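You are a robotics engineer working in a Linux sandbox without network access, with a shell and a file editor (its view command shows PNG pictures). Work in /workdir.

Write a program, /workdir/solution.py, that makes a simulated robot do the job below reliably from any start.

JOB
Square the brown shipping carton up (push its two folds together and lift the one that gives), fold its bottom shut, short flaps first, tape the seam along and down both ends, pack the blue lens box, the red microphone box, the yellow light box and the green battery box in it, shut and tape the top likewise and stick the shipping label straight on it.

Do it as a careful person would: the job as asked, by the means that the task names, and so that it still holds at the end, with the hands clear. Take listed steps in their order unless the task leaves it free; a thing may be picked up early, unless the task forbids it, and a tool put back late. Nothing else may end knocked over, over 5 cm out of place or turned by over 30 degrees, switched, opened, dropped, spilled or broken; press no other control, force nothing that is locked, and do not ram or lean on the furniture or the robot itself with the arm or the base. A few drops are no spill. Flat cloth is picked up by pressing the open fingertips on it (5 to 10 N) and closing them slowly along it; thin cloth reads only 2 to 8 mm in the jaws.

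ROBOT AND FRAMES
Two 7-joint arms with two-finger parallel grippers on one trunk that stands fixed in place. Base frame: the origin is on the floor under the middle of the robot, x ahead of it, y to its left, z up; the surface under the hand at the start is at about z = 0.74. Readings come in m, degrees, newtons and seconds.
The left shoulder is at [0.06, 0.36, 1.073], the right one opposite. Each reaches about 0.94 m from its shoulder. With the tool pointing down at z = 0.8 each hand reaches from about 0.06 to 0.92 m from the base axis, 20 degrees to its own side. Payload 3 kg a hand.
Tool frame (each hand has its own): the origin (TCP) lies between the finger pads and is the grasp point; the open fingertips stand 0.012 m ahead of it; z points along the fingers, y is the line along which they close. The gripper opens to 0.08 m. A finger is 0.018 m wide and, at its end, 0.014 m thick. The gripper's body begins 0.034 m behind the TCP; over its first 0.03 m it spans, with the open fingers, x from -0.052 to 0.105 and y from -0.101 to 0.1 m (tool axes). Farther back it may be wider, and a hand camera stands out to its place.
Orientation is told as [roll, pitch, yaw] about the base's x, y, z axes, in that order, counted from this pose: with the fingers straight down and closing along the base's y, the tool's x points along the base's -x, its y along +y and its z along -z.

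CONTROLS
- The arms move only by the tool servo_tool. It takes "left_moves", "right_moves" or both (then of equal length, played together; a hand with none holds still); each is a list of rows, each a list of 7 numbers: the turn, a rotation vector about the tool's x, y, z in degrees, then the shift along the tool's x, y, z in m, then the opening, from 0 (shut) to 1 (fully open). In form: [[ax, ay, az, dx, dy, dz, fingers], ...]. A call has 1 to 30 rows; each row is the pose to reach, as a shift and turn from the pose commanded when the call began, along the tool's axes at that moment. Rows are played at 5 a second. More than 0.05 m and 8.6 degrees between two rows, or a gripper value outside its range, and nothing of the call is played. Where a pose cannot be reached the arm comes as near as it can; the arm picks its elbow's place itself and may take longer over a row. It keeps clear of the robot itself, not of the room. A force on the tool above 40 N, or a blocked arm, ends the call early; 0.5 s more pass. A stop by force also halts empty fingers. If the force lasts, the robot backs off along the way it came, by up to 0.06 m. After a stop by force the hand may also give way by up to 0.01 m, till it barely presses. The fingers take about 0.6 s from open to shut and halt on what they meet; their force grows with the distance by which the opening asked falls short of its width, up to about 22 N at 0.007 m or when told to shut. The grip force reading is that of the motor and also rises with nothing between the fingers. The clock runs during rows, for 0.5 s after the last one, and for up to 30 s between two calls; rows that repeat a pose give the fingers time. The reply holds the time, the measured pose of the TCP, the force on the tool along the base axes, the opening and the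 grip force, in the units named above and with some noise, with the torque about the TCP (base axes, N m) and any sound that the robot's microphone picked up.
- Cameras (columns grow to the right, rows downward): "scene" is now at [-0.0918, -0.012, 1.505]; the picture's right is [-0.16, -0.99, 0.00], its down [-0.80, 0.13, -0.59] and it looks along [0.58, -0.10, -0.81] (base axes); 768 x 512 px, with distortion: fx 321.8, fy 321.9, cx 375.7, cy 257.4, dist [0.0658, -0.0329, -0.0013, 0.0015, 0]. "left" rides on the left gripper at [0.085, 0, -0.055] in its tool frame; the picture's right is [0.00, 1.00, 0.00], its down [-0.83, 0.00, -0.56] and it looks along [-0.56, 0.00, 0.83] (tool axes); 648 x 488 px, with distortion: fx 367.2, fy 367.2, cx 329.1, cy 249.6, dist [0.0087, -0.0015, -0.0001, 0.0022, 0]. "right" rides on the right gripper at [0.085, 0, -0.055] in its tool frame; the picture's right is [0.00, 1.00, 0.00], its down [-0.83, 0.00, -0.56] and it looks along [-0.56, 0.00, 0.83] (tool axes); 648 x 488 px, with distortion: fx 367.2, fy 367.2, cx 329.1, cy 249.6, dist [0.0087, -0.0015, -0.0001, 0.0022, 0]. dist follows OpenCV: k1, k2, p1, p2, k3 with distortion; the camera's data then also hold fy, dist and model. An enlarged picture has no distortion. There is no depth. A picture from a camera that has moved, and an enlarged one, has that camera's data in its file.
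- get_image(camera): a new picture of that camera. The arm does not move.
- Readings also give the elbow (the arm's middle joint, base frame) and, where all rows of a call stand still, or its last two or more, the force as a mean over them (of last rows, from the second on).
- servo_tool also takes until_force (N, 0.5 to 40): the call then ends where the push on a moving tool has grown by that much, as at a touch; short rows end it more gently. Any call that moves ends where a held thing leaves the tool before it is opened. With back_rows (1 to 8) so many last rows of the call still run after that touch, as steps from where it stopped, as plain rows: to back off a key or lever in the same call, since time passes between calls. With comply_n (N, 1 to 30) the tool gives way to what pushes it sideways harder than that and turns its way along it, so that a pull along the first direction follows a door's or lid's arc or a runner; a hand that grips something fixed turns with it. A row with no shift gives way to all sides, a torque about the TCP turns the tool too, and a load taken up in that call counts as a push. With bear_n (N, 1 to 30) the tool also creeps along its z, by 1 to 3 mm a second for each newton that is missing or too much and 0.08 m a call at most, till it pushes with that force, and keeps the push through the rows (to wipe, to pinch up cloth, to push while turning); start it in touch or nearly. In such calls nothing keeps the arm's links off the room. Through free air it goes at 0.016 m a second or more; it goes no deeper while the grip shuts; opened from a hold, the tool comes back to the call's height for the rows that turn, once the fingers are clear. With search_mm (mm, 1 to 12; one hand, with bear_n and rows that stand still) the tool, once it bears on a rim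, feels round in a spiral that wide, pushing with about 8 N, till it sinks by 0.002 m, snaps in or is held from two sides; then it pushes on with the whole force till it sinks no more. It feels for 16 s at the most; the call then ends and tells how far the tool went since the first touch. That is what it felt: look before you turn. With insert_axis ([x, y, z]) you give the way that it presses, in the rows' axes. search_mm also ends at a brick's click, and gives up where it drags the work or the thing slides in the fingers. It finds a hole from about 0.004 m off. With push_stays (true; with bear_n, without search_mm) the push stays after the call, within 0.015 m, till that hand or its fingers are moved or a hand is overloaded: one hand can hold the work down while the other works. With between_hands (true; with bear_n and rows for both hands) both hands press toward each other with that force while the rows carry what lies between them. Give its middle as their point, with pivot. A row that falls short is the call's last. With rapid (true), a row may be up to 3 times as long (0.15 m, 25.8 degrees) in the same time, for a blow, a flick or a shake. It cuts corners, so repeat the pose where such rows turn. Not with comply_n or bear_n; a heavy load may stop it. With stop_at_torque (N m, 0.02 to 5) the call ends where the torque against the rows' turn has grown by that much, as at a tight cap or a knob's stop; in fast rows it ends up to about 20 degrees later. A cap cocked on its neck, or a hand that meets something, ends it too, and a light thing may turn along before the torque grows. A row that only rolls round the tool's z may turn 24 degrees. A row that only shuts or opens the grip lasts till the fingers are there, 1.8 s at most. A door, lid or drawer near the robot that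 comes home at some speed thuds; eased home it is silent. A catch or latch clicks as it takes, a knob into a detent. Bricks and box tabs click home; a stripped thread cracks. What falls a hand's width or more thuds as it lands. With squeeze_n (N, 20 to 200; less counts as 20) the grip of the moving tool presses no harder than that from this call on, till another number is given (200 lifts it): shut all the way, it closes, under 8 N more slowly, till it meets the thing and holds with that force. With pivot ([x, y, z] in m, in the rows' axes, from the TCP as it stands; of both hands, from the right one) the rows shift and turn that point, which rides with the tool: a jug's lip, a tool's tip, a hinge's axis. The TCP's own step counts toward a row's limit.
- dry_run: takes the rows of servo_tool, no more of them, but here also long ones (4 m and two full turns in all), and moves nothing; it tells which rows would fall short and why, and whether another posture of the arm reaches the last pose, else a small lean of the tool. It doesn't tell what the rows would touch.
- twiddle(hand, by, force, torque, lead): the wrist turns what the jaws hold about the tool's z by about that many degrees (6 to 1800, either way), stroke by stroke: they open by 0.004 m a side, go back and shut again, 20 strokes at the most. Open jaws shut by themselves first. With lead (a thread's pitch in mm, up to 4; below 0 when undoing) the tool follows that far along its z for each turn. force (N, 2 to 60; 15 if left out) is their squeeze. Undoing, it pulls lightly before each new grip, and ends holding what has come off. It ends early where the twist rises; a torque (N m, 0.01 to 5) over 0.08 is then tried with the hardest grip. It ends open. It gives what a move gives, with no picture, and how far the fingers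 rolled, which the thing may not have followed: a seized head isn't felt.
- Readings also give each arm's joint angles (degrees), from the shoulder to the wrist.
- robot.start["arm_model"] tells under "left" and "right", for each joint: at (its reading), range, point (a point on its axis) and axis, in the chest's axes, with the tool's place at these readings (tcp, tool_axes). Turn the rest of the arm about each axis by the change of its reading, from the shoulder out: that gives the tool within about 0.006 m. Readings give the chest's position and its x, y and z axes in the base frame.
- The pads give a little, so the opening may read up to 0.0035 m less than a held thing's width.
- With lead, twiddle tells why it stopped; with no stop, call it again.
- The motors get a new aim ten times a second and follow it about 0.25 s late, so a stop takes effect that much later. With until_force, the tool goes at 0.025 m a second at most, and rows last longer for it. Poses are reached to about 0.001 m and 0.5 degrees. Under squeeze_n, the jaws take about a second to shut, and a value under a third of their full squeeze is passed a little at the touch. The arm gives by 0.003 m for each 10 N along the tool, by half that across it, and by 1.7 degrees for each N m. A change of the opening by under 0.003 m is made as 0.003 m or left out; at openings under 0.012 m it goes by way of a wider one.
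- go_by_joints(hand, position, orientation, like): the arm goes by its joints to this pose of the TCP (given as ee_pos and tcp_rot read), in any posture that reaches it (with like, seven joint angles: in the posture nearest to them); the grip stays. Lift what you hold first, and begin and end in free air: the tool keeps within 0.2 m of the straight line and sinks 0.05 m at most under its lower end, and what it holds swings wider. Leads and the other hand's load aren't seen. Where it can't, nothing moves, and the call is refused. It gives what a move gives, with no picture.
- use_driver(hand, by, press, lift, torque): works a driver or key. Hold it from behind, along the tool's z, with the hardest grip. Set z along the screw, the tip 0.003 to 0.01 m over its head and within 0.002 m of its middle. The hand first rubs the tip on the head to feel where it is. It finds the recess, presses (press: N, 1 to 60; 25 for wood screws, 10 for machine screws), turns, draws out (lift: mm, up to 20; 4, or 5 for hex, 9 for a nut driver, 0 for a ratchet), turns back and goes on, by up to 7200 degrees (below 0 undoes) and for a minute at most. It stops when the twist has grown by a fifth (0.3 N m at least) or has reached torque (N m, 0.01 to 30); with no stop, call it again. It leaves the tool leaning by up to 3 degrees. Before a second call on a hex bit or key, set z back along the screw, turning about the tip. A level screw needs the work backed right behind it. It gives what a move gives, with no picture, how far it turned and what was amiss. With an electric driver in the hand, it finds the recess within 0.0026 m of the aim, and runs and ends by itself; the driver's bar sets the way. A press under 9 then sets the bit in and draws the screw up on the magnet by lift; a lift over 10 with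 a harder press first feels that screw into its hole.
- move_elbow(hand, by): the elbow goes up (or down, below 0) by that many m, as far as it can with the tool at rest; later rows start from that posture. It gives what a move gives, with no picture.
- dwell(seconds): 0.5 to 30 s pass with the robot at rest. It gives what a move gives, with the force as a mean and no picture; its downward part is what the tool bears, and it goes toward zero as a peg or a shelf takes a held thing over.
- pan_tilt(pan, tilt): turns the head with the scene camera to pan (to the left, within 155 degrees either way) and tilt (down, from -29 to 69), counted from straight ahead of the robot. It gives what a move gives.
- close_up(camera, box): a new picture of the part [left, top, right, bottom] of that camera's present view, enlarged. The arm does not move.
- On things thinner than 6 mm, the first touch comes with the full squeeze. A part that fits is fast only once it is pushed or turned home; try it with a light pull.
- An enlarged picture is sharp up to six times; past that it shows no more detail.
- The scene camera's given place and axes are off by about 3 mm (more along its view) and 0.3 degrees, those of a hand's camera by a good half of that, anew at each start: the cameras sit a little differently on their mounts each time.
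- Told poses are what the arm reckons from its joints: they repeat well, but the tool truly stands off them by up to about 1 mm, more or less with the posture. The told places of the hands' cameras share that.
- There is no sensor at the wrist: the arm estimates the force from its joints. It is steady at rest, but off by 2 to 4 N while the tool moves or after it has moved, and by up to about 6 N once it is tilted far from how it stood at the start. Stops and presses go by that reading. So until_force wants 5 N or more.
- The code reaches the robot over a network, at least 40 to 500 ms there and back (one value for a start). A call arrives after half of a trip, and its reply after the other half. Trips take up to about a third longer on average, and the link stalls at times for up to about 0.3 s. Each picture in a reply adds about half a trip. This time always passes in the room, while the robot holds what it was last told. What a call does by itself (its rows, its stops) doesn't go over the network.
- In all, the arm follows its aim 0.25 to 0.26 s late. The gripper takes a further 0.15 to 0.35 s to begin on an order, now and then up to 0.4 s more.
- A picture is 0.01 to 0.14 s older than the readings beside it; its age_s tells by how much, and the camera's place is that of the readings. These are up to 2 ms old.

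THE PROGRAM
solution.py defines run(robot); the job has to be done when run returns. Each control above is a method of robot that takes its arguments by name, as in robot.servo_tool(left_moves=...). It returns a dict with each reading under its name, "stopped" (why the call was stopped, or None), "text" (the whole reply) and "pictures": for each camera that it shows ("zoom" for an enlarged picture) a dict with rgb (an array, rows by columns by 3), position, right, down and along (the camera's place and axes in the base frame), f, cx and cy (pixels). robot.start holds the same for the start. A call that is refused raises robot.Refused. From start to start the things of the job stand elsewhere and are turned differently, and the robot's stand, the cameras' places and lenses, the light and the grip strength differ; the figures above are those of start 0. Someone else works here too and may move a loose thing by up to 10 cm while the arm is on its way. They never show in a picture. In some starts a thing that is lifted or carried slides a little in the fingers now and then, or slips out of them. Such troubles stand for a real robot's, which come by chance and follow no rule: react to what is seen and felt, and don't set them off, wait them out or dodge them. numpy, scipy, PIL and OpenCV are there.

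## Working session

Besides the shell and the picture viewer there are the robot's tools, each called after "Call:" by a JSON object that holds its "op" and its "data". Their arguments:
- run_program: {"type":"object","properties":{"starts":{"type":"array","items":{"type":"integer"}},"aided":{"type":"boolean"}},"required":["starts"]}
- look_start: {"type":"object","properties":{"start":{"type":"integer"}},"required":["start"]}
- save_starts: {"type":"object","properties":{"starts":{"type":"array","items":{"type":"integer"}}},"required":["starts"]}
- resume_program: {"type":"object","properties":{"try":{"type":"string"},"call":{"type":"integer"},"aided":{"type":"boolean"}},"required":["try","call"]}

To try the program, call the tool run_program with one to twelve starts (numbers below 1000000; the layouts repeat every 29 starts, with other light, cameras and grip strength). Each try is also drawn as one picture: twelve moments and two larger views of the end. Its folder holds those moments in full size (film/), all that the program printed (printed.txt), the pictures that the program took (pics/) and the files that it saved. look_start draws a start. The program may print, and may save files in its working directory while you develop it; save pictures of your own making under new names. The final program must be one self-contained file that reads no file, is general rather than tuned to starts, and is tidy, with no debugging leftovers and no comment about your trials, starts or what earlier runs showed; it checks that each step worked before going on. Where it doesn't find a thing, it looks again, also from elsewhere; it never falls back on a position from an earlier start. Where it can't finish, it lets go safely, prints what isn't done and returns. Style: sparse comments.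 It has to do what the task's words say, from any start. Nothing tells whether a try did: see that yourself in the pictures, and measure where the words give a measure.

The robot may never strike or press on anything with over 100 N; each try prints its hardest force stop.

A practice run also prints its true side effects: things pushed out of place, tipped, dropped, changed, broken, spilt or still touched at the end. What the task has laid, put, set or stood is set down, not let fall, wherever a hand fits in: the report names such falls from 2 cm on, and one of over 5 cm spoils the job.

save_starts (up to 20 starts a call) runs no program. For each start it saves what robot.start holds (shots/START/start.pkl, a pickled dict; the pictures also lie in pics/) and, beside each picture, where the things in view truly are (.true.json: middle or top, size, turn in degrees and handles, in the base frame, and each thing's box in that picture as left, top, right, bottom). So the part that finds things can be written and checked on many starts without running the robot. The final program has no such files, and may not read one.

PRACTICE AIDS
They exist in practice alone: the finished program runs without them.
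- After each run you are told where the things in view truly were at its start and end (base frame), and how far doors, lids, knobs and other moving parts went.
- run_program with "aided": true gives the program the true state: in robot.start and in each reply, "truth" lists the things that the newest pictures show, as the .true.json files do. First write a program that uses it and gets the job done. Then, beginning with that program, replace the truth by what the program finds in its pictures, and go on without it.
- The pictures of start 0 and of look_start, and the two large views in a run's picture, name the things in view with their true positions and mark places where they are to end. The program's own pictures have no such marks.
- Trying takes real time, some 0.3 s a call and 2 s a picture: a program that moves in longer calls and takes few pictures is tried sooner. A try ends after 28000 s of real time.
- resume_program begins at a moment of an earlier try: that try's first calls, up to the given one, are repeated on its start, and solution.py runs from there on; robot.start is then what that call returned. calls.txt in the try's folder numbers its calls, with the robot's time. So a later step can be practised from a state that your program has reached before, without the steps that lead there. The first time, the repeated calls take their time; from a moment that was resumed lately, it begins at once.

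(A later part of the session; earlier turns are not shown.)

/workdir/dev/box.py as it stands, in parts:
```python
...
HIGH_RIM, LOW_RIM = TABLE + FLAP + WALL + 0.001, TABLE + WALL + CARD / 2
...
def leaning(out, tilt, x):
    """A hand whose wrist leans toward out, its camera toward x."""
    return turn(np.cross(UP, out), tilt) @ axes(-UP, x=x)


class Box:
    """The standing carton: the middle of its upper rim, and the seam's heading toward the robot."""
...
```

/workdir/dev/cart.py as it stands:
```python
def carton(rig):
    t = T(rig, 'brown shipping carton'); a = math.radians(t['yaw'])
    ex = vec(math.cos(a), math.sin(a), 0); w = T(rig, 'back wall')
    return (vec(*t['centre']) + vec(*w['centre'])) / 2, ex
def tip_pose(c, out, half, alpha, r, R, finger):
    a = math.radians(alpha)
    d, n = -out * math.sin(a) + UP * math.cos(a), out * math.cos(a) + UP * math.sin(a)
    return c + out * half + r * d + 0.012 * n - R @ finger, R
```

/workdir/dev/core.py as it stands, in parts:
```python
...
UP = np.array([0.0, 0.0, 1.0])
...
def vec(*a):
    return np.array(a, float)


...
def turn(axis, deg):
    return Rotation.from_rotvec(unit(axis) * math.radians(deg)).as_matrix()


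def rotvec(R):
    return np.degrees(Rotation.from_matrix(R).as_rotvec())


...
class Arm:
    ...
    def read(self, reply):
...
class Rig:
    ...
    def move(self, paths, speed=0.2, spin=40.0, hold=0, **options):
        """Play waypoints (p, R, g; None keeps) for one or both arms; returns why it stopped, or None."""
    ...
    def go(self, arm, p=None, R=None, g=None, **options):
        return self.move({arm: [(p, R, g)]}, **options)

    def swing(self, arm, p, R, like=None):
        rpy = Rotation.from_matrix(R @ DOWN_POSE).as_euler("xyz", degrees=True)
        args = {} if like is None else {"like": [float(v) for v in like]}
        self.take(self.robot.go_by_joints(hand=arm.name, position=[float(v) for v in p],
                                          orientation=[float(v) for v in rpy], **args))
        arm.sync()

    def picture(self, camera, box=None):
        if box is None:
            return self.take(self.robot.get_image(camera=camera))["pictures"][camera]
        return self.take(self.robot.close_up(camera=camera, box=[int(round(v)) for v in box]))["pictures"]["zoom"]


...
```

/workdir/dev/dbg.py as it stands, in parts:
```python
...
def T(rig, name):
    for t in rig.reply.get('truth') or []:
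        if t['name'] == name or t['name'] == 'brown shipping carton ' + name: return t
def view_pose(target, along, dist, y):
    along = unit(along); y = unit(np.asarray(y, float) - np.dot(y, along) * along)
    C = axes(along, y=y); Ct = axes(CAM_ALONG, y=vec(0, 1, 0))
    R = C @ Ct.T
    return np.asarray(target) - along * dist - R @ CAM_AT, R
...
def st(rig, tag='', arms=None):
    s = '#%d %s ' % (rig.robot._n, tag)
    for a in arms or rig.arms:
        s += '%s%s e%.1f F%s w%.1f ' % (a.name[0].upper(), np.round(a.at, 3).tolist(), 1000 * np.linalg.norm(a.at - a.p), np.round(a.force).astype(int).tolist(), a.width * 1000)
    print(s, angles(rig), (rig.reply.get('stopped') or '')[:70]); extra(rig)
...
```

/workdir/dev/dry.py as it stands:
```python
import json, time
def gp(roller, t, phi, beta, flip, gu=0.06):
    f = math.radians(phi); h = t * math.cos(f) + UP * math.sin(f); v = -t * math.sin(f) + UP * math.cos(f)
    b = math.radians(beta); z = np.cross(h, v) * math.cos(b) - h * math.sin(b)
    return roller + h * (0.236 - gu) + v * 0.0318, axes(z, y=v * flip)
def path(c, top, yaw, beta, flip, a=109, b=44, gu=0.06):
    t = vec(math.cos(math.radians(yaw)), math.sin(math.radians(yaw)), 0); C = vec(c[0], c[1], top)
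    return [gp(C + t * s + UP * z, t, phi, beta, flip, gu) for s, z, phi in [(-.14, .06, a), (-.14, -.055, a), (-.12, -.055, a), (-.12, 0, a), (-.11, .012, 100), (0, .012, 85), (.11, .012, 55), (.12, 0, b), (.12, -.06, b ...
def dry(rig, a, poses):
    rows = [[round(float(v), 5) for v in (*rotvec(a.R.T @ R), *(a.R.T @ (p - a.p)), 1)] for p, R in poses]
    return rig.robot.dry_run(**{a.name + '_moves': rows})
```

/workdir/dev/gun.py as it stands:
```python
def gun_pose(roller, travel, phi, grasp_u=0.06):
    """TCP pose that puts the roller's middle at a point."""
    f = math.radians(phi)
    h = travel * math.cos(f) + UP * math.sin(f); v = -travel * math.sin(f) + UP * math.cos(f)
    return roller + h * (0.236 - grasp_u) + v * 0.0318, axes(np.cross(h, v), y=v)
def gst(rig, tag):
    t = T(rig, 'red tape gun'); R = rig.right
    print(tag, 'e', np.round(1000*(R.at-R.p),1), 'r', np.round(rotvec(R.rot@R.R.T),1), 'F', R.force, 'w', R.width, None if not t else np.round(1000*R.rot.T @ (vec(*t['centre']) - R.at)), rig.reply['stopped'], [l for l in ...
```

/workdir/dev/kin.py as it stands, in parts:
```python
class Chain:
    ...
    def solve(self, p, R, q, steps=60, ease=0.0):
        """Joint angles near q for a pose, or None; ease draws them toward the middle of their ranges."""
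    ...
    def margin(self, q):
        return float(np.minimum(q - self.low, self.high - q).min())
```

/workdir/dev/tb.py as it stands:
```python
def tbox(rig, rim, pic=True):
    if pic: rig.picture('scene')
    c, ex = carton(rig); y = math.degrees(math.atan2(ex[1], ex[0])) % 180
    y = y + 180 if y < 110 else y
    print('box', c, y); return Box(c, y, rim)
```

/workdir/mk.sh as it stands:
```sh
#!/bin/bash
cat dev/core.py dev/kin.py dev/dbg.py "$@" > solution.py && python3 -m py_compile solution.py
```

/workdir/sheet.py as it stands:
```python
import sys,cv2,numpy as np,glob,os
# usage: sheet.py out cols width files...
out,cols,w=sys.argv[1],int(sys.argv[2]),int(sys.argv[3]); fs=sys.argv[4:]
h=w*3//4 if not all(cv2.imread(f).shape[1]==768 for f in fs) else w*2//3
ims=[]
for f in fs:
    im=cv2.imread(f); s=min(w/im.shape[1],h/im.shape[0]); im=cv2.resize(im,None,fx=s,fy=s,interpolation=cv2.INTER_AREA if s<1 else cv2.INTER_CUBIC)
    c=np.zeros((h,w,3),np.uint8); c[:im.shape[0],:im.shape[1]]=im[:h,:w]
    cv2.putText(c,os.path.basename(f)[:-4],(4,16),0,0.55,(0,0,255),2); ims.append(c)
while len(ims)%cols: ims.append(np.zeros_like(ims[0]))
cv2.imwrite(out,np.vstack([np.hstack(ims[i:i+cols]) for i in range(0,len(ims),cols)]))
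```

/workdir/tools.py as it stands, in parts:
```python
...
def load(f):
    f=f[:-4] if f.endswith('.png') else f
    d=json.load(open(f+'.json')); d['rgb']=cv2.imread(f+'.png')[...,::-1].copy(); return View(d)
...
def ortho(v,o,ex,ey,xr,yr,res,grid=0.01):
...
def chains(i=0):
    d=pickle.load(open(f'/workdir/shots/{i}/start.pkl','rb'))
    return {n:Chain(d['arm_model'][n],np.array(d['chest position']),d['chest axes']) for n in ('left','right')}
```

View /workdir/v/a.png

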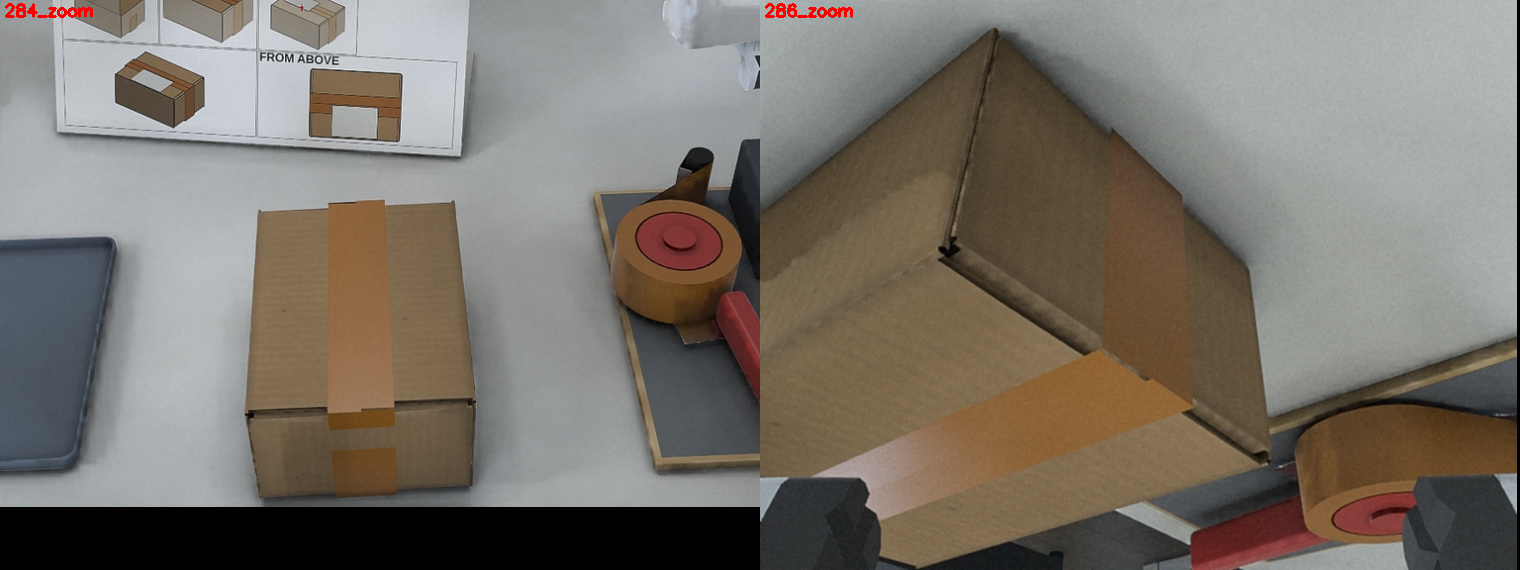

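```bash
cd /workdir
ls runs/01[56]_start25/pics runs/02[2-4]_start25/pics | grep png | tr '\n' ' '; python3 -c "
exec(open('tools.py').read())
import glob
for f in sorted(glob.glob('runs/0*/pics/*zoom.json')):
    d=json.load(open(f)); p=np.array(d['position'])
    if p[2]<1.3 and p[1]<-0.1: print(f,p,d['along'],round(d['f']))
" | tail -20
```

```text
000_left.png 000_right.png 000_scene.png 002_scene.png 009_zoom.png 015_zoom.png 016_left.png 017_right.png 016_zoom.png 024_zoom.png 026_zoom.png 029_zoom.png 031_zoom.png 034_zoom.png 037_zoom.png 079_zoom.png 080_scene.png 080_zoom.png 089_zoom.png 091_zoom.png 080_zoom.png 089_zoom.png 091_zoom.png runs/006_start0/pics/006_zoom.json [ 0.5646 -0.3736  1.0005] [-0.0012, -0.0038, -1.0] 1488
runs/006_start0/pics/011_zoom.json [ 0.4598 -0.3298  0.9994] [0.0004, 0.0022, -1.0] 745
runs/006_start0/pics/016_zoom.json [ 0.3398 -0.3515  0.9897] [0.0002, 0.0016, -1.0] 745
runs/006_start0/pics/021_zoom.json [ 0.6853 -0.2541  0.9242] [-0.548, -0.5463, -0.6335] 1322
runs/006_start0/pics/026_zoom.json [ 0.3689 -0.1286  0.9133] [0.0008, -0.8592, -0.5116] 745
runs/006_start0/pics/031_zoom.json [ 0.2948 -0.5928  0.9496] [0.6445, 0.5436, -0.5378] 916
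runs/017_start25/pics/019_zoom.json [ 0.5455 -0.2175  0.9924] [0.0267, 0.7728, -0.6342] 992
runs/030_start25/pics/004_zoom.json [ 0.664  -0.5967  0.8338] [-0.0003, 0.9927, -0.1204] 662
runs/030_start25/pics/009_zoom.json [ 0.4549 -0.444   0.8567] [0.9549, 0.2083, -0.2116] 662
runs/030_start25/pics/014_zoom.json [ 0.6012 -0.3984  1.0003] [0.3159, 0.0009, -0.9489] 662
runs/031_start25/pics/010_zoom.json [ 0.6795 -0.1061  0.9242] [-0.0021, -0.9688, -0.2475] 1190
runs/031_start25/pics/012_zoom.json [ 0.6791 -0.106   0.9246] [-0.0021, -0.9689, -0.2473] 1190
runs/031_start25/pics/015_zoom.json [ 0.6795 -0.1062  0.9243] [-0.0022, -0.9688, -0.2475] 1190
runs/031_start25/pics/017_zoom.json [ 0.6795 -0.1062  0.9243] [-0.0022, -0.9688, -0.2475] 1190
runs/031_start25/pics/020_zoom.json [ 0.6795 -0.1062  0.9243] [-0.0022, -0.9688, -0.2475] 794
runs/031_start25/pics/022_zoom.json [ 0.6796 -0.106   0.9242] [-0.002, -0.9688, -0.2475] 596
```

```bash
cd /workdir && python3 -c "
exec(open('tools.py').read())
v=load('runs/006_start0/pics/011_zoom')
import re
print(open('runs/006_start0/printed.txt').read()[:600])
v2=load('runs/024_start25/pics/089_zoom'); print(v2.at, v2.R[:,2])
"; python3 sheet.py v/a.png 2 720 runs/006_start0/pics/011_zoom.png runs/024_start25/pics/089_zoom.png runs/006_start0/pics/021_zoom.png runs/024_start25/pics/091_zoom.png
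```

```text
#6  R[0.604, -0.375, 0.907] e0.6 F[-1, -1, 5] w80.1  C[0.461, 0.018, 0.742] y-109 t0 bbf=0 btf=-0 bw=178 ftf=0 ltf=0 
#10  R[0.499, -0.33, 0.906] e0.7 F[-1, 0, 4] w80.1  C[0.461, 0.018, 0.742] y-109 t0 bbf=0 btf=-0 bw=178 ftf=0 rtf=-0 rw=2 
#14  R[0.379, -0.352, 0.896] e0.8 F[0, 0, 4] w80.1  C[0.461, 0.018, 0.742] y-109 t0 bbf=0 btf=-0 bw=178 fbf=0 ftf=0 rw=2 
#18  R[0.604, -0.305, 0.891] e0.8 F[1, 0, 2] w80.1  C[0.461, 0.018, 0.742] y-109 t0 bbf=0 btf=-0 bw=178 ftf=0 ltf=0 
#22  R[0.369, -0.229, 0.899] e1.2 F[0, 0, 2] w80.1  C[0.461, 0.018, 0.742] y-109 t0 bbf=0 btf=-0 bw=178 fbf=0 ftf=0 lw=2
[0.5997 0.2001 1.0795] [-0.0006 -1.      0.0021]
```

View /workdir/v/a.png

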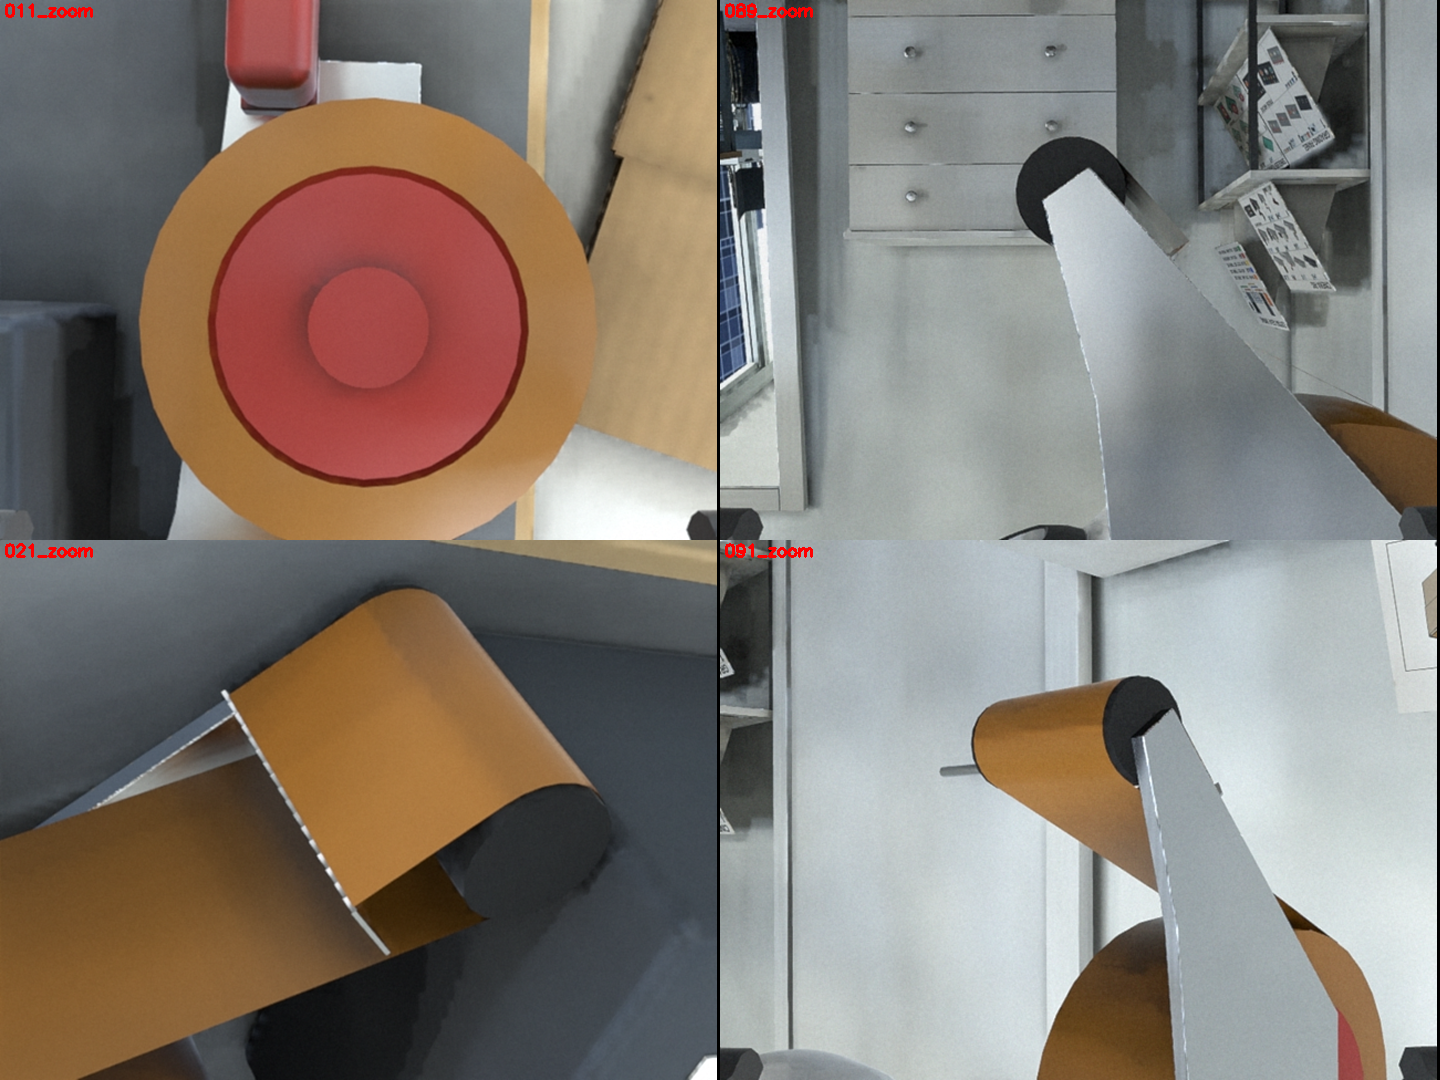

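```bash
cd /workdir; sed -n 212,218p runs/035_start25/calls.txt | cut -c1-100
cat > dev/e16.py <<'E'
def run(robot):
    rig = Rig(robot); L, R = rig.arms; R.g = 0.0
    b = Box((0.5755, 0.019), 180, LOW_RIM); t = b.t; c = b.c + 0.003 * UP
    def to(s, z, phi, n=0, **k):
        rig.heard = ''
        rig.move({R: [gun_pose(c + s * t + z * UP + n * b.n, t, phi)]}, hold=2, **k)
        print(s, z, phi, 'e', np.round(1000 * (R.at - R.p), 1), 'r', np.round(rotvec(R.rot @ R.R.T), 1), 'F', R.force, rig.heard)
    for n, phi, s in ((0, 109, -0.120), (-0.05, 118, -0.120), (0.05, 109, -0.116)):
        to(-0.14, -0.06, phi, n)
        for ss in (-0.13, -0.126, -0.123, s): to(ss, -0.06, phi, n, speed=0.02)
        for z in (-0.055, -0.045, -0.03, -0.015): to(s, z, phi, n, speed=0.03)
        for ss in (-0.135, -0.16, -0.19): to(ss, -0.015, phi, n, speed=0.05)
        print()
E
./mk.sh dev/dry.py dev/cart.py dev/box.py dev/tb.py dev/gun.py dev/e16.py
```

```text
212 458.6 s servo_tool
213 461.6 s servo_tool
214 463.6 s servo_tool
215 468.6 s servo_tool
216 472.0 s servo_tool
217 476.6 s servo_tool
218 478.8 s servo_tool
```

Call:
{"op": "resume_program", "data": {"try": "035_start25", "call": 214, "aided": true}}

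```text
start 25: the program ran to its end; ended at 521 s after 36 calls; force stops 0; side effects: tape gun is still touched; gear carton back top is still touched; gear carton front top is still touched; picture: runs/036_start25/film.png
truly, at the start (base frame, m): brown shipping carton middle [0.557, 0.113, 0.742], turned -92.0 degrees; blue lens box middle [0.708, 0.387, 0.766], turned -86.0 degrees; brown shipping carton inside top [0.512, 0.115, 0.823], turned -92.0 degrees; red microphone box middle [0.682, 0.299, 0.76], turned -2.0 degrees; yellow light box middle [0.575, 0.389, 0.759], turned 3.0 degrees; green battery box middle [0.558, 0.299, 0.758], turned -5.0 degrees; shipping label middle [0.7, -0.397, 0.825], turned -90.0 degrees; brown shipping carton back bottom flap middle [0.459, -0.043, 0.751], turned to 0.0 degrees (shut 90.0, open 0.0); brown shipping carton back wall middle [0.551, -0.047, 0.751], turned to 178.0 degrees (shut 90.0, open 0.0); brown shipping carton back top flap middle [0.642, -0.05, 0.751], turned to 0.0 degrees (shut 90.0, open 0.0); brown shipping carton front bottom flap middle [0.466, 0.117, 0.742], turned to 0.0 degrees (shut 90.0, open 0.0); shallow goods tray middle [0.63, 0.345, 0.747], turned -90.0 degrees; brown shipping carton left bottom flap middle [0.471, 0.147, 0.748], turned to 0.0 degrees (shut 90.0, open 0.0); brown shipping carton left wall middle [0.558, 0.143, 0.748], turned to 2.0 degrees (shut 90.0, open 0.0); brown shipping carton front top flap middle [0.648, 0.109, 0.742], turned to 0.0 degrees (shut 90.0, open 0.0); brown shipping carton left top flap middle [0.646, 0.14, 0.748], turned to 0.0 degrees (shut 90.0, open 0.0)
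truly, at the end (base frame, m): brown shipping carton middle [0.574, 0.1, 0.792], turned 0.0 degrees; shipping label middle [0.7, -0.397, 0.825], turned -90.0 degrees; red tape gun middle [0.831, 0.069, 0.949], turned 180.0 degrees; brown shipping carton front top flap middle [0.574, 0.06, 0.843], turned to 90.3 degrees (shut 90.0, open 0.0); brown shipping carton back top flap middle [0.577, -0.023, 0.843], turned to 90.3 degrees (shut 90.0, open 0.0); brown shipping carton left wall middle [0.463, 0.018, 0.792], turned to 88.9 degrees (shut 90.0, open 0.0); brown shipping carton back wall middle [0.577, -0.063, 0.792], turned to 91.1 degrees (shut 90.0, open 0.0); brown shipping carton front bottom flap middle [0.574, 0.06, 0.742], turned to 90.0 degrees (shut 90.0, open 0.0); brown shipping carton right wall middle [0.687, 0.019, 0.792], turned to 88.9 degrees (shut 90.0, open 0.0); carton leaflet middle [0.997, 0.108, 0.873], turned -99.0 degrees; shallow goods tray middle [0.63, 0.345, 0.747], turned -90.0 degrees; packing tool board middle [0.64, -0.335, 0.745], turned -90.0 degrees
truly, parts that move: brown shipping carton back bottom flap turns from 90 (shut) to 0 (open) degrees: 0 at the start, 0 to 0 on the way, 0 at the end; brown shipping carton back wall turns from 90 (shut) to 0 (open) degrees: 178 at the start, 91.1 to 178 on the way, 91.1 at the end; brown shipping carton back top flap turns from 90 (shut) to 0 (open) degrees: 0 at the start, 0 to 90.3 on the way, 90.3 at the end; brown shipping carton front bottom flap turns from 90 (shut) to 0 (open) degrees: 0 at the start, 0 to 90.1 on the way, 90 at the end; brown shipping carton left bottom flap turns from 90 (shut) to 0 (open) degrees: 0 at the start, 0 to 0 on the way, 0 at the end; brown shipping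 carton left wall turns from 90 (shut) to 0 (open) degrees: 2 at the start, 2 to 88.9 on the way, 88.9 at the end; brown shipping carton front top flap turns from 90 (shut) to 0 (open) degrees: 0 at the start, 0 to 90.3 on the way, 90.3 at the end; brown shipping carton left top flap turns from 90 (shut) to 0 (open) degrees: 0 at the start, 0 to 90 on the way, 90 at the end
] F [ 6.3  2.7 -8.2] 
-0.123 -0.06 109 e [0.  0.3 0.5] r [ 0.  -0.2 -0. ] F [ 7.6  3.1 -8.1] 
-0.12 -0.06 109 e [-0.5  0.6 -0.5] r [-0.  -0.2  0. ] F [ 8.1  2.  -8.2] 
-0.12 -0.055 109 e [-0.3  0.7  0.1] r [ 0.  -0.1 -0. ] F [ 6.3  1.9 -7.9] 
-0.12 -0.045 109 e [0.  0.4 0. ] r [-0.1  0.1  0. ] F [ 5.2  2.3 -7.8] heard: snap, rip
-0.12 -0.03 109 e [0.5 1.5 0.2] r [-0.1  0.2  0. ] F [ 6.1  1.7 -9.3] heard: rip
-0.12 -0.015 109 e [0.5 0.7 0.2] r [-0.1  0.2 -0.1] F [ 4.6  2.5 -9.1] heard: rip
-0.135 -0.015 109 e [-0.9  1.2 -1.1] r [-0.1  1.5  0. ] F [ 0.4  3.1 -7.6] 
-0.16 -0.015 109 e [-1.1  1.2 -2.2] r [-0.1  1.5 -0.1] F [ 0.8  2.5 -8. ] 
-0.19 -0.015 109 e [0. 0. 0.] r [0. 0. 0.] F [-0.1  2.8 -8.6] 

-0.14 -0.06 118 e [-0.2 -0.5  0.3] r [-0.3 -0.1  0.3] F [ 0.7  2.3 -8.3] heard: snap
-0.13 -0.06 118 e [-0.4 -0.3  0.5] r [-0.3 -0.1  0.3] F [ 0.6  2.8 -7.3] 
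-0.126 -0.06 118 e [-0.2 -0.9  0.5] r [-0.3 -0.6  0.3] F [ 2.9  3.4 -7.3] 
-0.123 -0.06 118 e [ 1.6 -1.3  1. ] r [-0.3 -1.2  0.2] F [ 5.   3.7 -8. ] 
-0.12 -0.06 118 e [ 2.1 -1.3  0.6] r [-0.3 -1.6  0.2] F [ 6.8  3.1 -8.2] 
-0.12 -0.055 118 e [ 1.3 -1.2  0.3] r [-0.3 -1.6  0.3] F [ 6.7  1.9 -9.2] 
-0.12 -0.045 118 e [ 1.2 -1.  -0.8] r [-0.4 -1.5  0.3] F [ 5.3  1.8 -9. ] 
-0.12 -0.03 118 e [ 1.4 -1.  -0.1] r [-0.4 -1.4  0.3] F [ 5.3  3.2 -8.1] 
-0.12 -0.015 118 e [ 1.5 -0.9  0.1] r [-0.4 -1.3  0.3] F [ 5.7  3.4 -9. ] 
-0.135 -0.015 118 e [-0.5 -0.6 -0.1] r [-0.3 -0.1  0.3] F [-1.8  2.5 -8.4] 
-0.16 -0.015 118 e [-0.8 -0.6 -0.1] r [-0.3 -0.1  0.3] F [-0.3  2.2 -7.4] 
-0.19 -0.015 118 e [0. 0. 0.] r [0. 0. 0.] F [-0.1  1.9 -7.9] 

-0.14 -0.06 109 e [-0.2 -1.4  0.3] r [ 0.1  0.2 -0. ] F [ 1.7  1.7 -7.9] 
-0.13 -0.06 109 e [ 0.  -1.   0.1] r [ 0.1  0.2 -0. ] F [ 1.4  3.3 -7.8] 
-0.126 -0.06 109 e [-0.3 -1.  -0.1] r [ 0.1  0.1 -0. ] F [ 1.9  2.6 -8.7] 
-0.123 -0.06 109 e [ 0.8 -1.5  0.4] r [ 0.2 -0.6 -0.1] F [ 3.7  3.8 -9.1] 
-0.116 -0.06 109 e [ 2.1 -1.9  0.8] r [ 0.2 -1.4 -0.2] F [ 7.5  3.2 -9.4] 
-0.116 -0.055 109 e [ 1.7 -2.1 -0.2] r [ 0.1 -1.4 -0.1] F [  6.4   3.  -10.3] 
-0.116 -0.045 109 e [ 1.7 -1.8 -0.3] r [ 0.1 -1.3 -0.1] F [ 6.1  3.  -9.2] 
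-0.116 -0.03 109 e [ 2.2 -1.8  0.6] r [ 0.1 -1.1 -0.1] F [ 4.3  2.5 -8.7] 
-0.116 -0.015 109 e [ 1.8 -1.4  0.1] r [-0.  -1.1  0. ] F [ 5.3  1.9 -8.4] 
-0.135 -0.015 109 e [-0.1 -1.   0. ] r [ 0.1  0.2 -0. ] F [ 0.1  2.7 -8.3] 
-0.16 -0.015 109 e [ 0.3 -1.   0. ] r [ 0.1  0.2 -0. ] F [ 0.1  2.6 -9.1] 
-0.19 -0.015 109 e [0. 0. 0.] r [0. 0. 0.] F [-0.1  3.2 -8.5]
```

```bash
cd /workdir
python3 -c "
exec(open('tools.py').read())
v=load('runs/035_start25/pics/284_zoom')
a=ortho(v,(0.463,0.018,0.74),(0,-1,0),(0,0,1),(-0.1,0.1),(-0.02,0.125),0.0003,0.01)
v=load('runs/035_start25/pics/286_zoom')
b=ortho(v,(0.691,0.018,0.74),(0,1,0),(0,0,1),(-0.1,0.1),(-0.02,0.125),0.0003,0.01)
cv2.imwrite('v/a.png',np.hstack([a,b]))"
```

```text
(no output)
```

View /workdir/v/a.png

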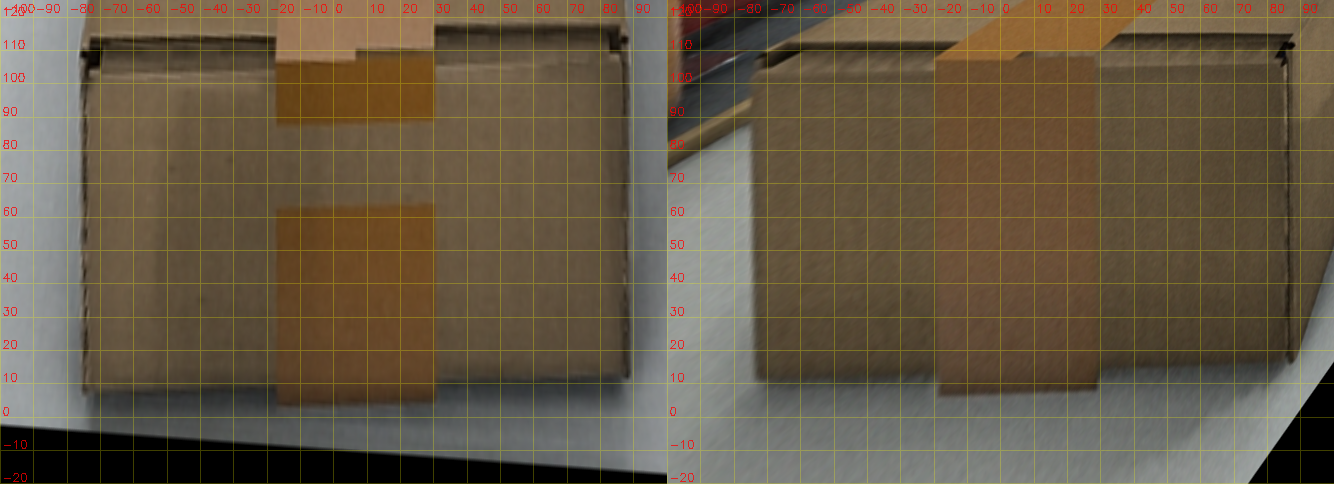

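```bash
cd /workdir
cat > ik1.py <<'E'
exec(open('tools.py').read()); exec(open('dev/box.py').read())
ch=chains(); C=ch['right']; print(C.low,C.high)
rng=np.random.default_rng(0)
def sols(C,p,R,n=25):
    out=[]
    for k in range(n):
        q=C.solve(p,R,C.low+(C.high-C.low)*(0.15+0.7*rng.random(7)),steps=80,ease=0.15)
        if q is not None and not any(np.abs(q-o).max()<40 for o in out): out.append(q)
    return sorted(out,key=lambda q:-C.margin(q))
if __name__=='__main__':
  for xl,yl in ((.492,-.463),(.5,-.297),(.75,-.447)):
    for gam in (40,55):
        R=leaning(vec(-1,0,0),90-gam,vec(0,-1,0))
        for tag,p in (('pick',vec(xl-.05,yl,.836)),('place',vec(xl-.165,yl+.37,.875))):
            print(xl,yl,gam,tag,[(np.round(q).astype(int).tolist(),round(C.margin(q))) for q in sols(C,p,R)[:3]])
E
python3 ik1.py
```

```text
[-164.  -99. -164.    6. -164.  -33. -209.] [164.  99. 164. 174. 164. 179. 119.]
0.492 -0.463 40 pick [([-56, 6, 36, 159, 157, 33, 94], 7), ([51, -78, -117, 159, -158, 32, -27], 6), ([-92, -70, 109, 167, 159, 67, -192], 5)]
0.492 -0.463 40 place [([-20, -67, 118, 160, 103, 9, -84], 14), ([151, 36, -94, 159, -103, 8, 76], 13), ([21, -5, 34, 163, -105, 38, 63], 11)]
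0.492 -0.463 55 pick [([62, -56, -109, 156, -135, 28, -22], 18), ([-93, -67, 102, 163, 134, 61, -183], 11), ([-60, 10, 43, 149, 159, 11, 93], 5)]
0.492 -0.463 55 place [([-4, -9, 50, 161, -92, 18, 45], 13), ([-21, -58, 106, 161, 92, 20, -87], 13), ([62, -6, -17, 161, -94, 26, 44], 13)]
0.5 -0.297 40 pick [([-86, 42, 76, 164, -158, 48, 36], 6), ([-57, -79, 116, 161, 161, 39, -159], 3), ([122, 76, -65, 161, 161, 38, -162], 3)]
0.5 -0.297 40 place [([62, 14, 6, 138, -87, 46, 52], 36), ([10, 26, 59, 138, -97, 64, 51], 36), ([-35, -55, 109, 146, 6, 7, -8], 28)]
0.5 -0.297 55 pick [([-64, -67, 108, 160, 134, 40, -155], 14), ([-89, 48, 78, 160, -134, 42, 11], 14), ([91, -49, -102, 160, -134, 42, 11], 14)]
0.5 -0.297 55 place [([21, 16, 41, 137, -79, 41, 37], 37), ([77, 13, -16, 138, -68, 29, 33], 36), ([-33, -60, 109, 139, 61, 24, -58], 35)]
0.75 -0.447 40 pick [([101, -75, -113, 116, -143, 31, -15], 21), ([60, 70, -67, 120, 144, 46, -183], 20), ([-73, 65, 61, 114, -145, 24, -3], 19)]
0.75 -0.447 40 place [([20, 21, 9, 126, -120, 28, 50], 44), ([-24, 34, 55, 129, -123, 46, 36], 41), ([104, 65, -63, 121, 125, 8, -140], 34)]
0.75 -0.447 55 pick [([-70, 60, 59, 114, -109, 26, -29], 39), ([106, -67, -115, 115, -112, 33, -33], 32), ([-36, 39, 19, 109, -103, -2, -11], 31)]
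0.75 -0.447 55 place [([-35, 45, 66, 127, -106, 47, 13], 47), ([28, 22, -3, 125, -86, 13, 18], 46), ([102, 57, -64, 125, 90, 19, -114], 42)]
```

```bash
cd /workdir && cat > ik2.py <<'E'
exec(open('ik1.py').read().split("if __name__")[0])
from multiprocessing import Pool
def f(a):
    gam,psi,flip=a; s='%d %d %d: '%a
    R0=leaning(vec(-1,0,0),90-gam,vec(0,-flip,0)); R=turn(R0[:,1]*np.sign(R0[2,1]),psi)@R0
    for xl,yl in ((.492,-.463),(.5,-.297),(.5,-.38),(.6,-.37),(.75,-.447)):
        for p in (vec(xl-.05,yl,.836),vec(xl-.165,max(yl+.37,-.02),.875)):
            q=[q for q in sols(C,p,R,14) if abs(q[0])<110]; s+='%3d '%(C.margin(q[0]) if q else -1)
        s+='| '
    return s+str(np.round(R[:,2],2))
import os; print(os.cpu_count())
with Pool(4) as P:
    for s in P.map(f,[(g,p,fl) for g in (42,) for p in (0,30,50,70,-30,-50) for fl in (1,-1)]): print(s)
E
time python3 ik2.py
```

```text
[-164.  -99. -164.    6. -164.  -33. -209.] [164.  99. 164. 174. 164. 179. 119.]
2
42 0 1:   7  21 |   8  35 |   3  23 |  12  36 |  25  49 | [ 0.74  0.   -0.67]
42 0 -1:   9  21 |   8  35 |   4  23 |  11  35 |  25  52 | [ 0.74  0.   -0.67]
42 30 1:  13  13 |  14  21 |  24   9 |  18  10 |  30  16 | [ 0.64  0.5  -0.58]
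42 30 -1:  18  13 |  17  20 |  16   7 |  36  10 |  58  16 | [ 0.64  0.5  -0.58]
42 50 1:  19  -1 |  16  -1 |  13  -1 |  27   2 |  25  20 | [ 0.48  0.77 -0.43]
42 50 -1:  26  -1 |  19  -1 |  20  -1 |  35   8 |  58  27 | [ 0.48  0.77 -0.43]
42 70 1:  29   5 |  19  -1 |  22   5 |  23  18 |  19  17 | [ 0.25  0.94 -0.23]
42 70 -1:  38  14 |  26   7 |  33  17 |  45  31 |  38  43 | [ 0.25  0.94 -0.23]
42 -30 1:  12  37 |  27  54 |  16  39 |  32  48 |  43  62 | [ 0.64 -0.5  -0.58]
42 -30 -1:  10  37 |  27  55 |  17  40 |  31  48 |  42  52 | [ 0.64 -0.5  -0.58]
42 -50 1:  18  52 |  23  57 |  18  54 |  34  61 |  50  56 | [ 0.48 -0.77 -0.43]
42 -50 -1:  18  53 |  24  56 |  18  42 |  34  57 |  50  48 | [ 0.48 -0.77 -0.43]
real	0m6.130s
user	0m11.915s
sys	0m0.075s
```

```bash
cd /workdir && tail -1 runs/035_start25/calls.txt | cut -c1-100
cat > dev/e17.py <<'E'
def run(robot):
    rig = Rig(robot); L, R = rig.arms
    b = Box((0.577, 0.018), 180, LOW_RIM); t = b.t
    u = vec(1, 0, 0); edge = vec(0.643, -0.397, 0.825)
    def lab(tag):
        st(rig, tag, [R]); x = T(rig, 'shipping label'); print('    ', x and (x['centre'], x['yaw'], x['tilt'], x['foot_top_z']))
    R0 = leaning(-u, 42, vec(0, -1, 0)); Rm = turn(R0[:, 1] * np.sign(R0[2, 1]), -30) @ R0
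    p = edge + 0.008 * u
    rig.go(R, vec(0.55, -0.38, 1.05), g=0.4)
    rig.swing(R, p - 0.05 * u + 0.08 * UP, Rm); print(R.joints)
    rig.move({R: [(p - 0.04 * u,), (p,)]}, speed=0.08, hold=1); lab('at')
    rig.move({R: [(p + 0.012 * UP + 0.003 * u,)]}, speed=0.03); rig.go(R, g=0.0, hold=3); lab('shut')
    rig.move({R: [(p + 0.05 * UP + 0.02 * u,), (p + 0.15 * UP + 0.03 * u,)]}, speed=0.05, hold=3); lab('up')
    far = b.c + 0.002 * UP - 0.057 * t - 0.04 * b.n
    pl, Rl = view_pose(far + 0.05 * t + 0.03 * UP, (-0.25, -0.93, -0.25), 0.26, vec(1, 0, 0)); print(pl, Rl[:, 2])
    rig.swing(L, pl, Rl)
    box = [184, 140, 464, 350]
    rig.go(R, far + 0.06 * t + 0.11 * UP, speed=0.12, hold=3); lab('over'); print(R.joints); rig.picture('left', box)
    for d, h in ((0.06, 0.085), (0.08, 0.06), (0.095, 0.04), (0.102, 0.025)):
        rig.go(R, far + d * t + h * UP, speed=0.03, hold=2); lab('lay'); rig.picture('left', box)
    rig.go(R, g=0.15, hold=3); lab('open'); rig.picture('left', box)
    rig.go(R, far + 0.125 * t + 0.03 * UP, speed=0.02, hold=2); lab('back'); rig.picture('left', box)
    rig.go(R, far + 0.15 * t + 0.05 * UP, speed=0.02, hold=2); lab('back'); rig.picture('left', box)
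E
./mk.sh dev/dry.py dev/cart.py dev/box.py dev/tb.py dev/gun.py dev/e17.py
```

```text
231 517.8 s go_by_joints
```

Call:
{"op": "resume_program", "data": {"try": "035_start25", "call": 231, "aided": true}}

```text
start 25: the program ran to its end; ended at 562 s after 23 calls; force stops 1, the hardest at 40 N; side effects: none; picture: runs/037_start25/film.png
truly, at the start (base frame, m): brown shipping carton middle [0.557, 0.113, 0.742], turned -92.0 degrees; blue lens box middle [0.708, 0.387, 0.766], turned -86.0 degrees; brown shipping carton inside top [0.512, 0.115, 0.823], turned -92.0 degrees; red microphone box middle [0.682, 0.299, 0.76], turned -2.0 degrees; yellow light box middle [0.575, 0.389, 0.759], turned 3.0 degrees; green battery box middle [0.558, 0.299, 0.758], turned -5.0 degrees; shipping label middle [0.7, -0.397, 0.825], turned -90.0 degrees; brown shipping carton back bottom flap middle [0.459, -0.043, 0.751], turned to 0.0 degrees (shut 90.0, open 0.0); brown shipping carton back wall middle [0.551, -0.047, 0.751], turned to 178.0 degrees (shut 90.0, open 0.0); brown shipping carton back top flap middle [0.642, -0.05, 0.751], turned to 0.0 degrees (shut 90.0, open 0.0); brown shipping carton front bottom flap middle [0.466, 0.117, 0.742], turned to 0.0 degrees (shut 90.0, open 0.0); shallow goods tray middle [0.63, 0.345, 0.747], turned -90.0 degrees; brown shipping carton left bottom flap middle [0.471, 0.147, 0.748], turned to 0.0 degrees (shut 90.0, open 0.0); brown shipping carton left wall middle [0.558, 0.143, 0.748], turned to 2.0 degrees (shut 90.0, open 0.0); brown shipping carton front top flap middle [0.648, 0.109, 0.742], turned to 0.0 degrees (shut 90.0, open 0.0); brown shipping carton left top flap middle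 [0.646, 0.14, 0.748], turned to 0.0 degrees (shut 90.0, open 0.0)
truly, at the end (base frame, m): shipping label middle [0.574, -0.021, 0.845], turned -90.0 degrees; brown shipping carton left top flap middle [0.503, 0.018, 0.839], turned to 89.9 degrees (shut 90.0, open 0.0); brown shipping carton back top flap middle [0.576, -0.024, 0.843], turned to 90.1 degrees (shut 90.0, open 0.0); brown shipping carton left wall middle [0.463, 0.018, 0.792], turned to 88.9 degrees (shut 90.0, open 0.0); brown shipping carton front top flap middle [0.573, 0.059, 0.843], turned to 90.2 degrees (shut 90.0, open 0.0); brown shipping carton back wall middle [0.576, -0.064, 0.792], turned to 91.1 degrees (shut 90.0, open 0.0); brown shipping carton left bottom flap middle [0.503, 0.018, 0.745], turned to 89.7 degrees (shut 90.0, open 0.0); brown shipping carton right top flap middle [0.646, 0.016, 0.839], turned to 89.9 degrees (shut 90.0, open 0.0); brown shipping carton right wall middle [0.686, 0.017, 0.792], turned to 88.9 degrees (shut 90.0, open 0.0); shallow goods tray middle [0.63, 0.345, 0.747], turned -90.0 degrees; red tape gun middle [0.639, -0.275, 0.779], turned 9.0 degrees; packing tool board middle [0.642, -0.335, 0.745], turned -90.0 degrees; carton leaflet middle [0.997, 0.108, 0.873], turned -99.0 degrees
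truly, parts that move: brown shipping carton back bottom flap turns from 90 (shut) to 0 (open) degrees: 0 at the start, 0 to 0 on the way, 0 at the end; brown shipping carton back wall turns from 90 (shut) to 0 (open) degrees: 178 at the start, 91.1 to 178 on the way, 91.1 at the end; brown shipping carton back top flap turns from 90 (shut) to 0 (open) degrees: 0 at the start, 0 to 90.3 on the way, 90.1 at the end; brown shipping carton front bottom flap turns from 90 (shut) to 0 (open) degrees: 0 at the start, 0 to 0 on the way, 0 at the end; brown shipping carton left bottom flap turns from 90 (shut) to 0 (open) degrees: 0 at the start, 0 to 89.7 on the way, 89.7 at the end; brown shipping carton left wall turns from 90 (shut) to 0 (open) degrees: 2 at the start, 2 to 88.9 on the way, 88.9 at the end; brown shipping carton front top flap turns from 90 (shut) to 0 (open) degrees: 0 at the start, 0 to 90.3 on the way, 90.2 at the end; brown shipping carton left top flap turns from 90 (shut) to 0 (open) degrees: 0 at the start, 0 to 90 on the way, 89.9 at the end
st at 40 N
   > stopped in row 10 (right hand): the force on the tool passed its limit at 40 N (the readings are from after the stop); the commanded pose is now the measured one
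     ([0.701, -0.397, 0.825], -90.0, 0, [0.824, 0.826])
#6 shut R[0.656, -0.397, 0.848] e11.8 F[0, -3, 24] w1.4  C[0.575, 0.1, 0.792] y0 t90 btf=90 bw=91 ftf=90 ltf=90 rtf=90 
   > stops so far: 1, the hardest at 40 N
     ([0.707, -0.397, 0.838], -90.0, 0, [0.825, 0.85])
#7 up R[0.681, -0.397, 0.976] e0.6 F[1, 0, -1] w0.5  C[0.575, 0.1, 0.792] y0 t90 btf=90 bw=91 ftf=90 ltf=90 rtf=90 
   > stops so far: 1, the hardest at 40 N
     ([0.711, -0.397, 0.931], -90.0, 57, [0.884, 0.978])
[0.6259 0.1236 0.9549] [-0.2078 -0.6272 -0.7506]
#9 over R[0.575, -0.022, 0.954] e0.8 F[1, 0, -2] w0.5  C[0.575, 0.1, 0.792] y0 t90 btf=90 bw=91 ftf=90 ltf=90 rtf=90 
   > stops so far: 1, the hardest at 40 N
     ([0.605, -0.022, 0.91], -90.0, 58, [0.863, 0.957])
[ -4.5  34.9  57.4 112.  -82.5  81.5  12.2]
#11 lay R[0.574, -0.022, 0.93] e0.7 F[1, 0, 0] w0.5  C[0.575, 0.1, 0.792] y0 t90 btf=90 bw=91 ftf=90 ltf=90 rtf=90 
   > stops so far: 1, the hardest at 40 N
     ([0.609, -0.022, 0.889], -90.0, 51, [0.845, 0.932])
#13 lay R[0.555, -0.022, 0.905] e0.9 F[2, 0, -1] w0.5  C[0.575, 0.1, 0.792] y0 t90 btf=90 bw=91 ftf=90 ltf=90 rtf=90 
   > stops so far: 1, the hardest at 40 N
     ([0.599, -0.022, 0.876], -90.0, 33, [0.845, 0.908])
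#15 lay R[0.54, -0.022, 0.885] e1.2 F[2, -1, -2] w0.5  C[0.575, 0.1, 0.792] y0 t90 btf=90 bw=91 ftf=90 ltf=90 rtf=90 
   > stops so far: 1, the hardest at 40 N
     ([0.588, -0.022, 0.866], -90.0, 19, [0.845, 0.888])
#17 lay R[0.532, -0.021, 0.871] e1.8 F[1, -1, 4] w0.5  C[0.573, 0.1, 0.792] y0 t90 btf=90 bw=91 ftf=90 ltf=90 rtf=90 
   > stops so far: 1, the hardest at 40 N
     ([0.581, -0.021, 0.859], -90.0, 1, [0.845, 0.874])
#19 open R[0.532, -0.021, 0.871] e1.8 F[2, -1, -1] w12.4  C[0.573, 0.099, 0.792] y0 t90 btf=90 bw=91 ftf=90 ltf=90 rtf=90 
   > stops so far: 1, the hardest at 40 N
     ([0.578, -0.021, 0.857], -90.0, 1, [0.845, 0.87])
#21 back R[0.51, -0.022, 0.875] e1.1 F[2, 0, -2] w12.4  C[0.573, 0.099, 0.792] y0 t90 btf=90 bw=91 ftf=90 ltf=90 rtf=90 
   > stops so far: 1, the hardest at 40 N
     ([0.574, -0.021, 0.845], -90.0, 0, [0.845, 0.845])
#23 back R[0.485, -0.022, 0.894] e1.2 F[2, -1, -2] w12.4  C[0.573, 0.099, 0.792] y0 t90 btf=90 bw=91 ftf=90 ltf=90 rtf=90 
   > stops so far: 1, the hardest at 40 N
     ([0.574, -0.021, 0.845], -90.0, 0, [0.845, 0.845])
```

```bash
cd /workdir; head -4 runs/037_start25/printed.txt | cut -c1-200; python3 sheet.py v/a.png 4 400 $(ls runs/037_start25/pics/*zoom.png | tail -8)
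```

```text
[ -47.6   15.3   48.   138.  -109.6   40.4   15.2]
#4 at R[0.637, -0.397, 0.826] e0.0 F[1, 0, 0] w32.2  C[0.575, 0.1, 0.792] y0 t90 btf=90 bw=91 ftf=90 ltf=90 rtf=90 stopped in row 10 (right hand): the force on the tool passed its limit
   > stops so far: 1, the hardest at 40 N
   > stopped in row 10 (right hand): the force on the tool passed its limit at 40 N (the readings are from after the stop); the commanded pose is now the measured one
```

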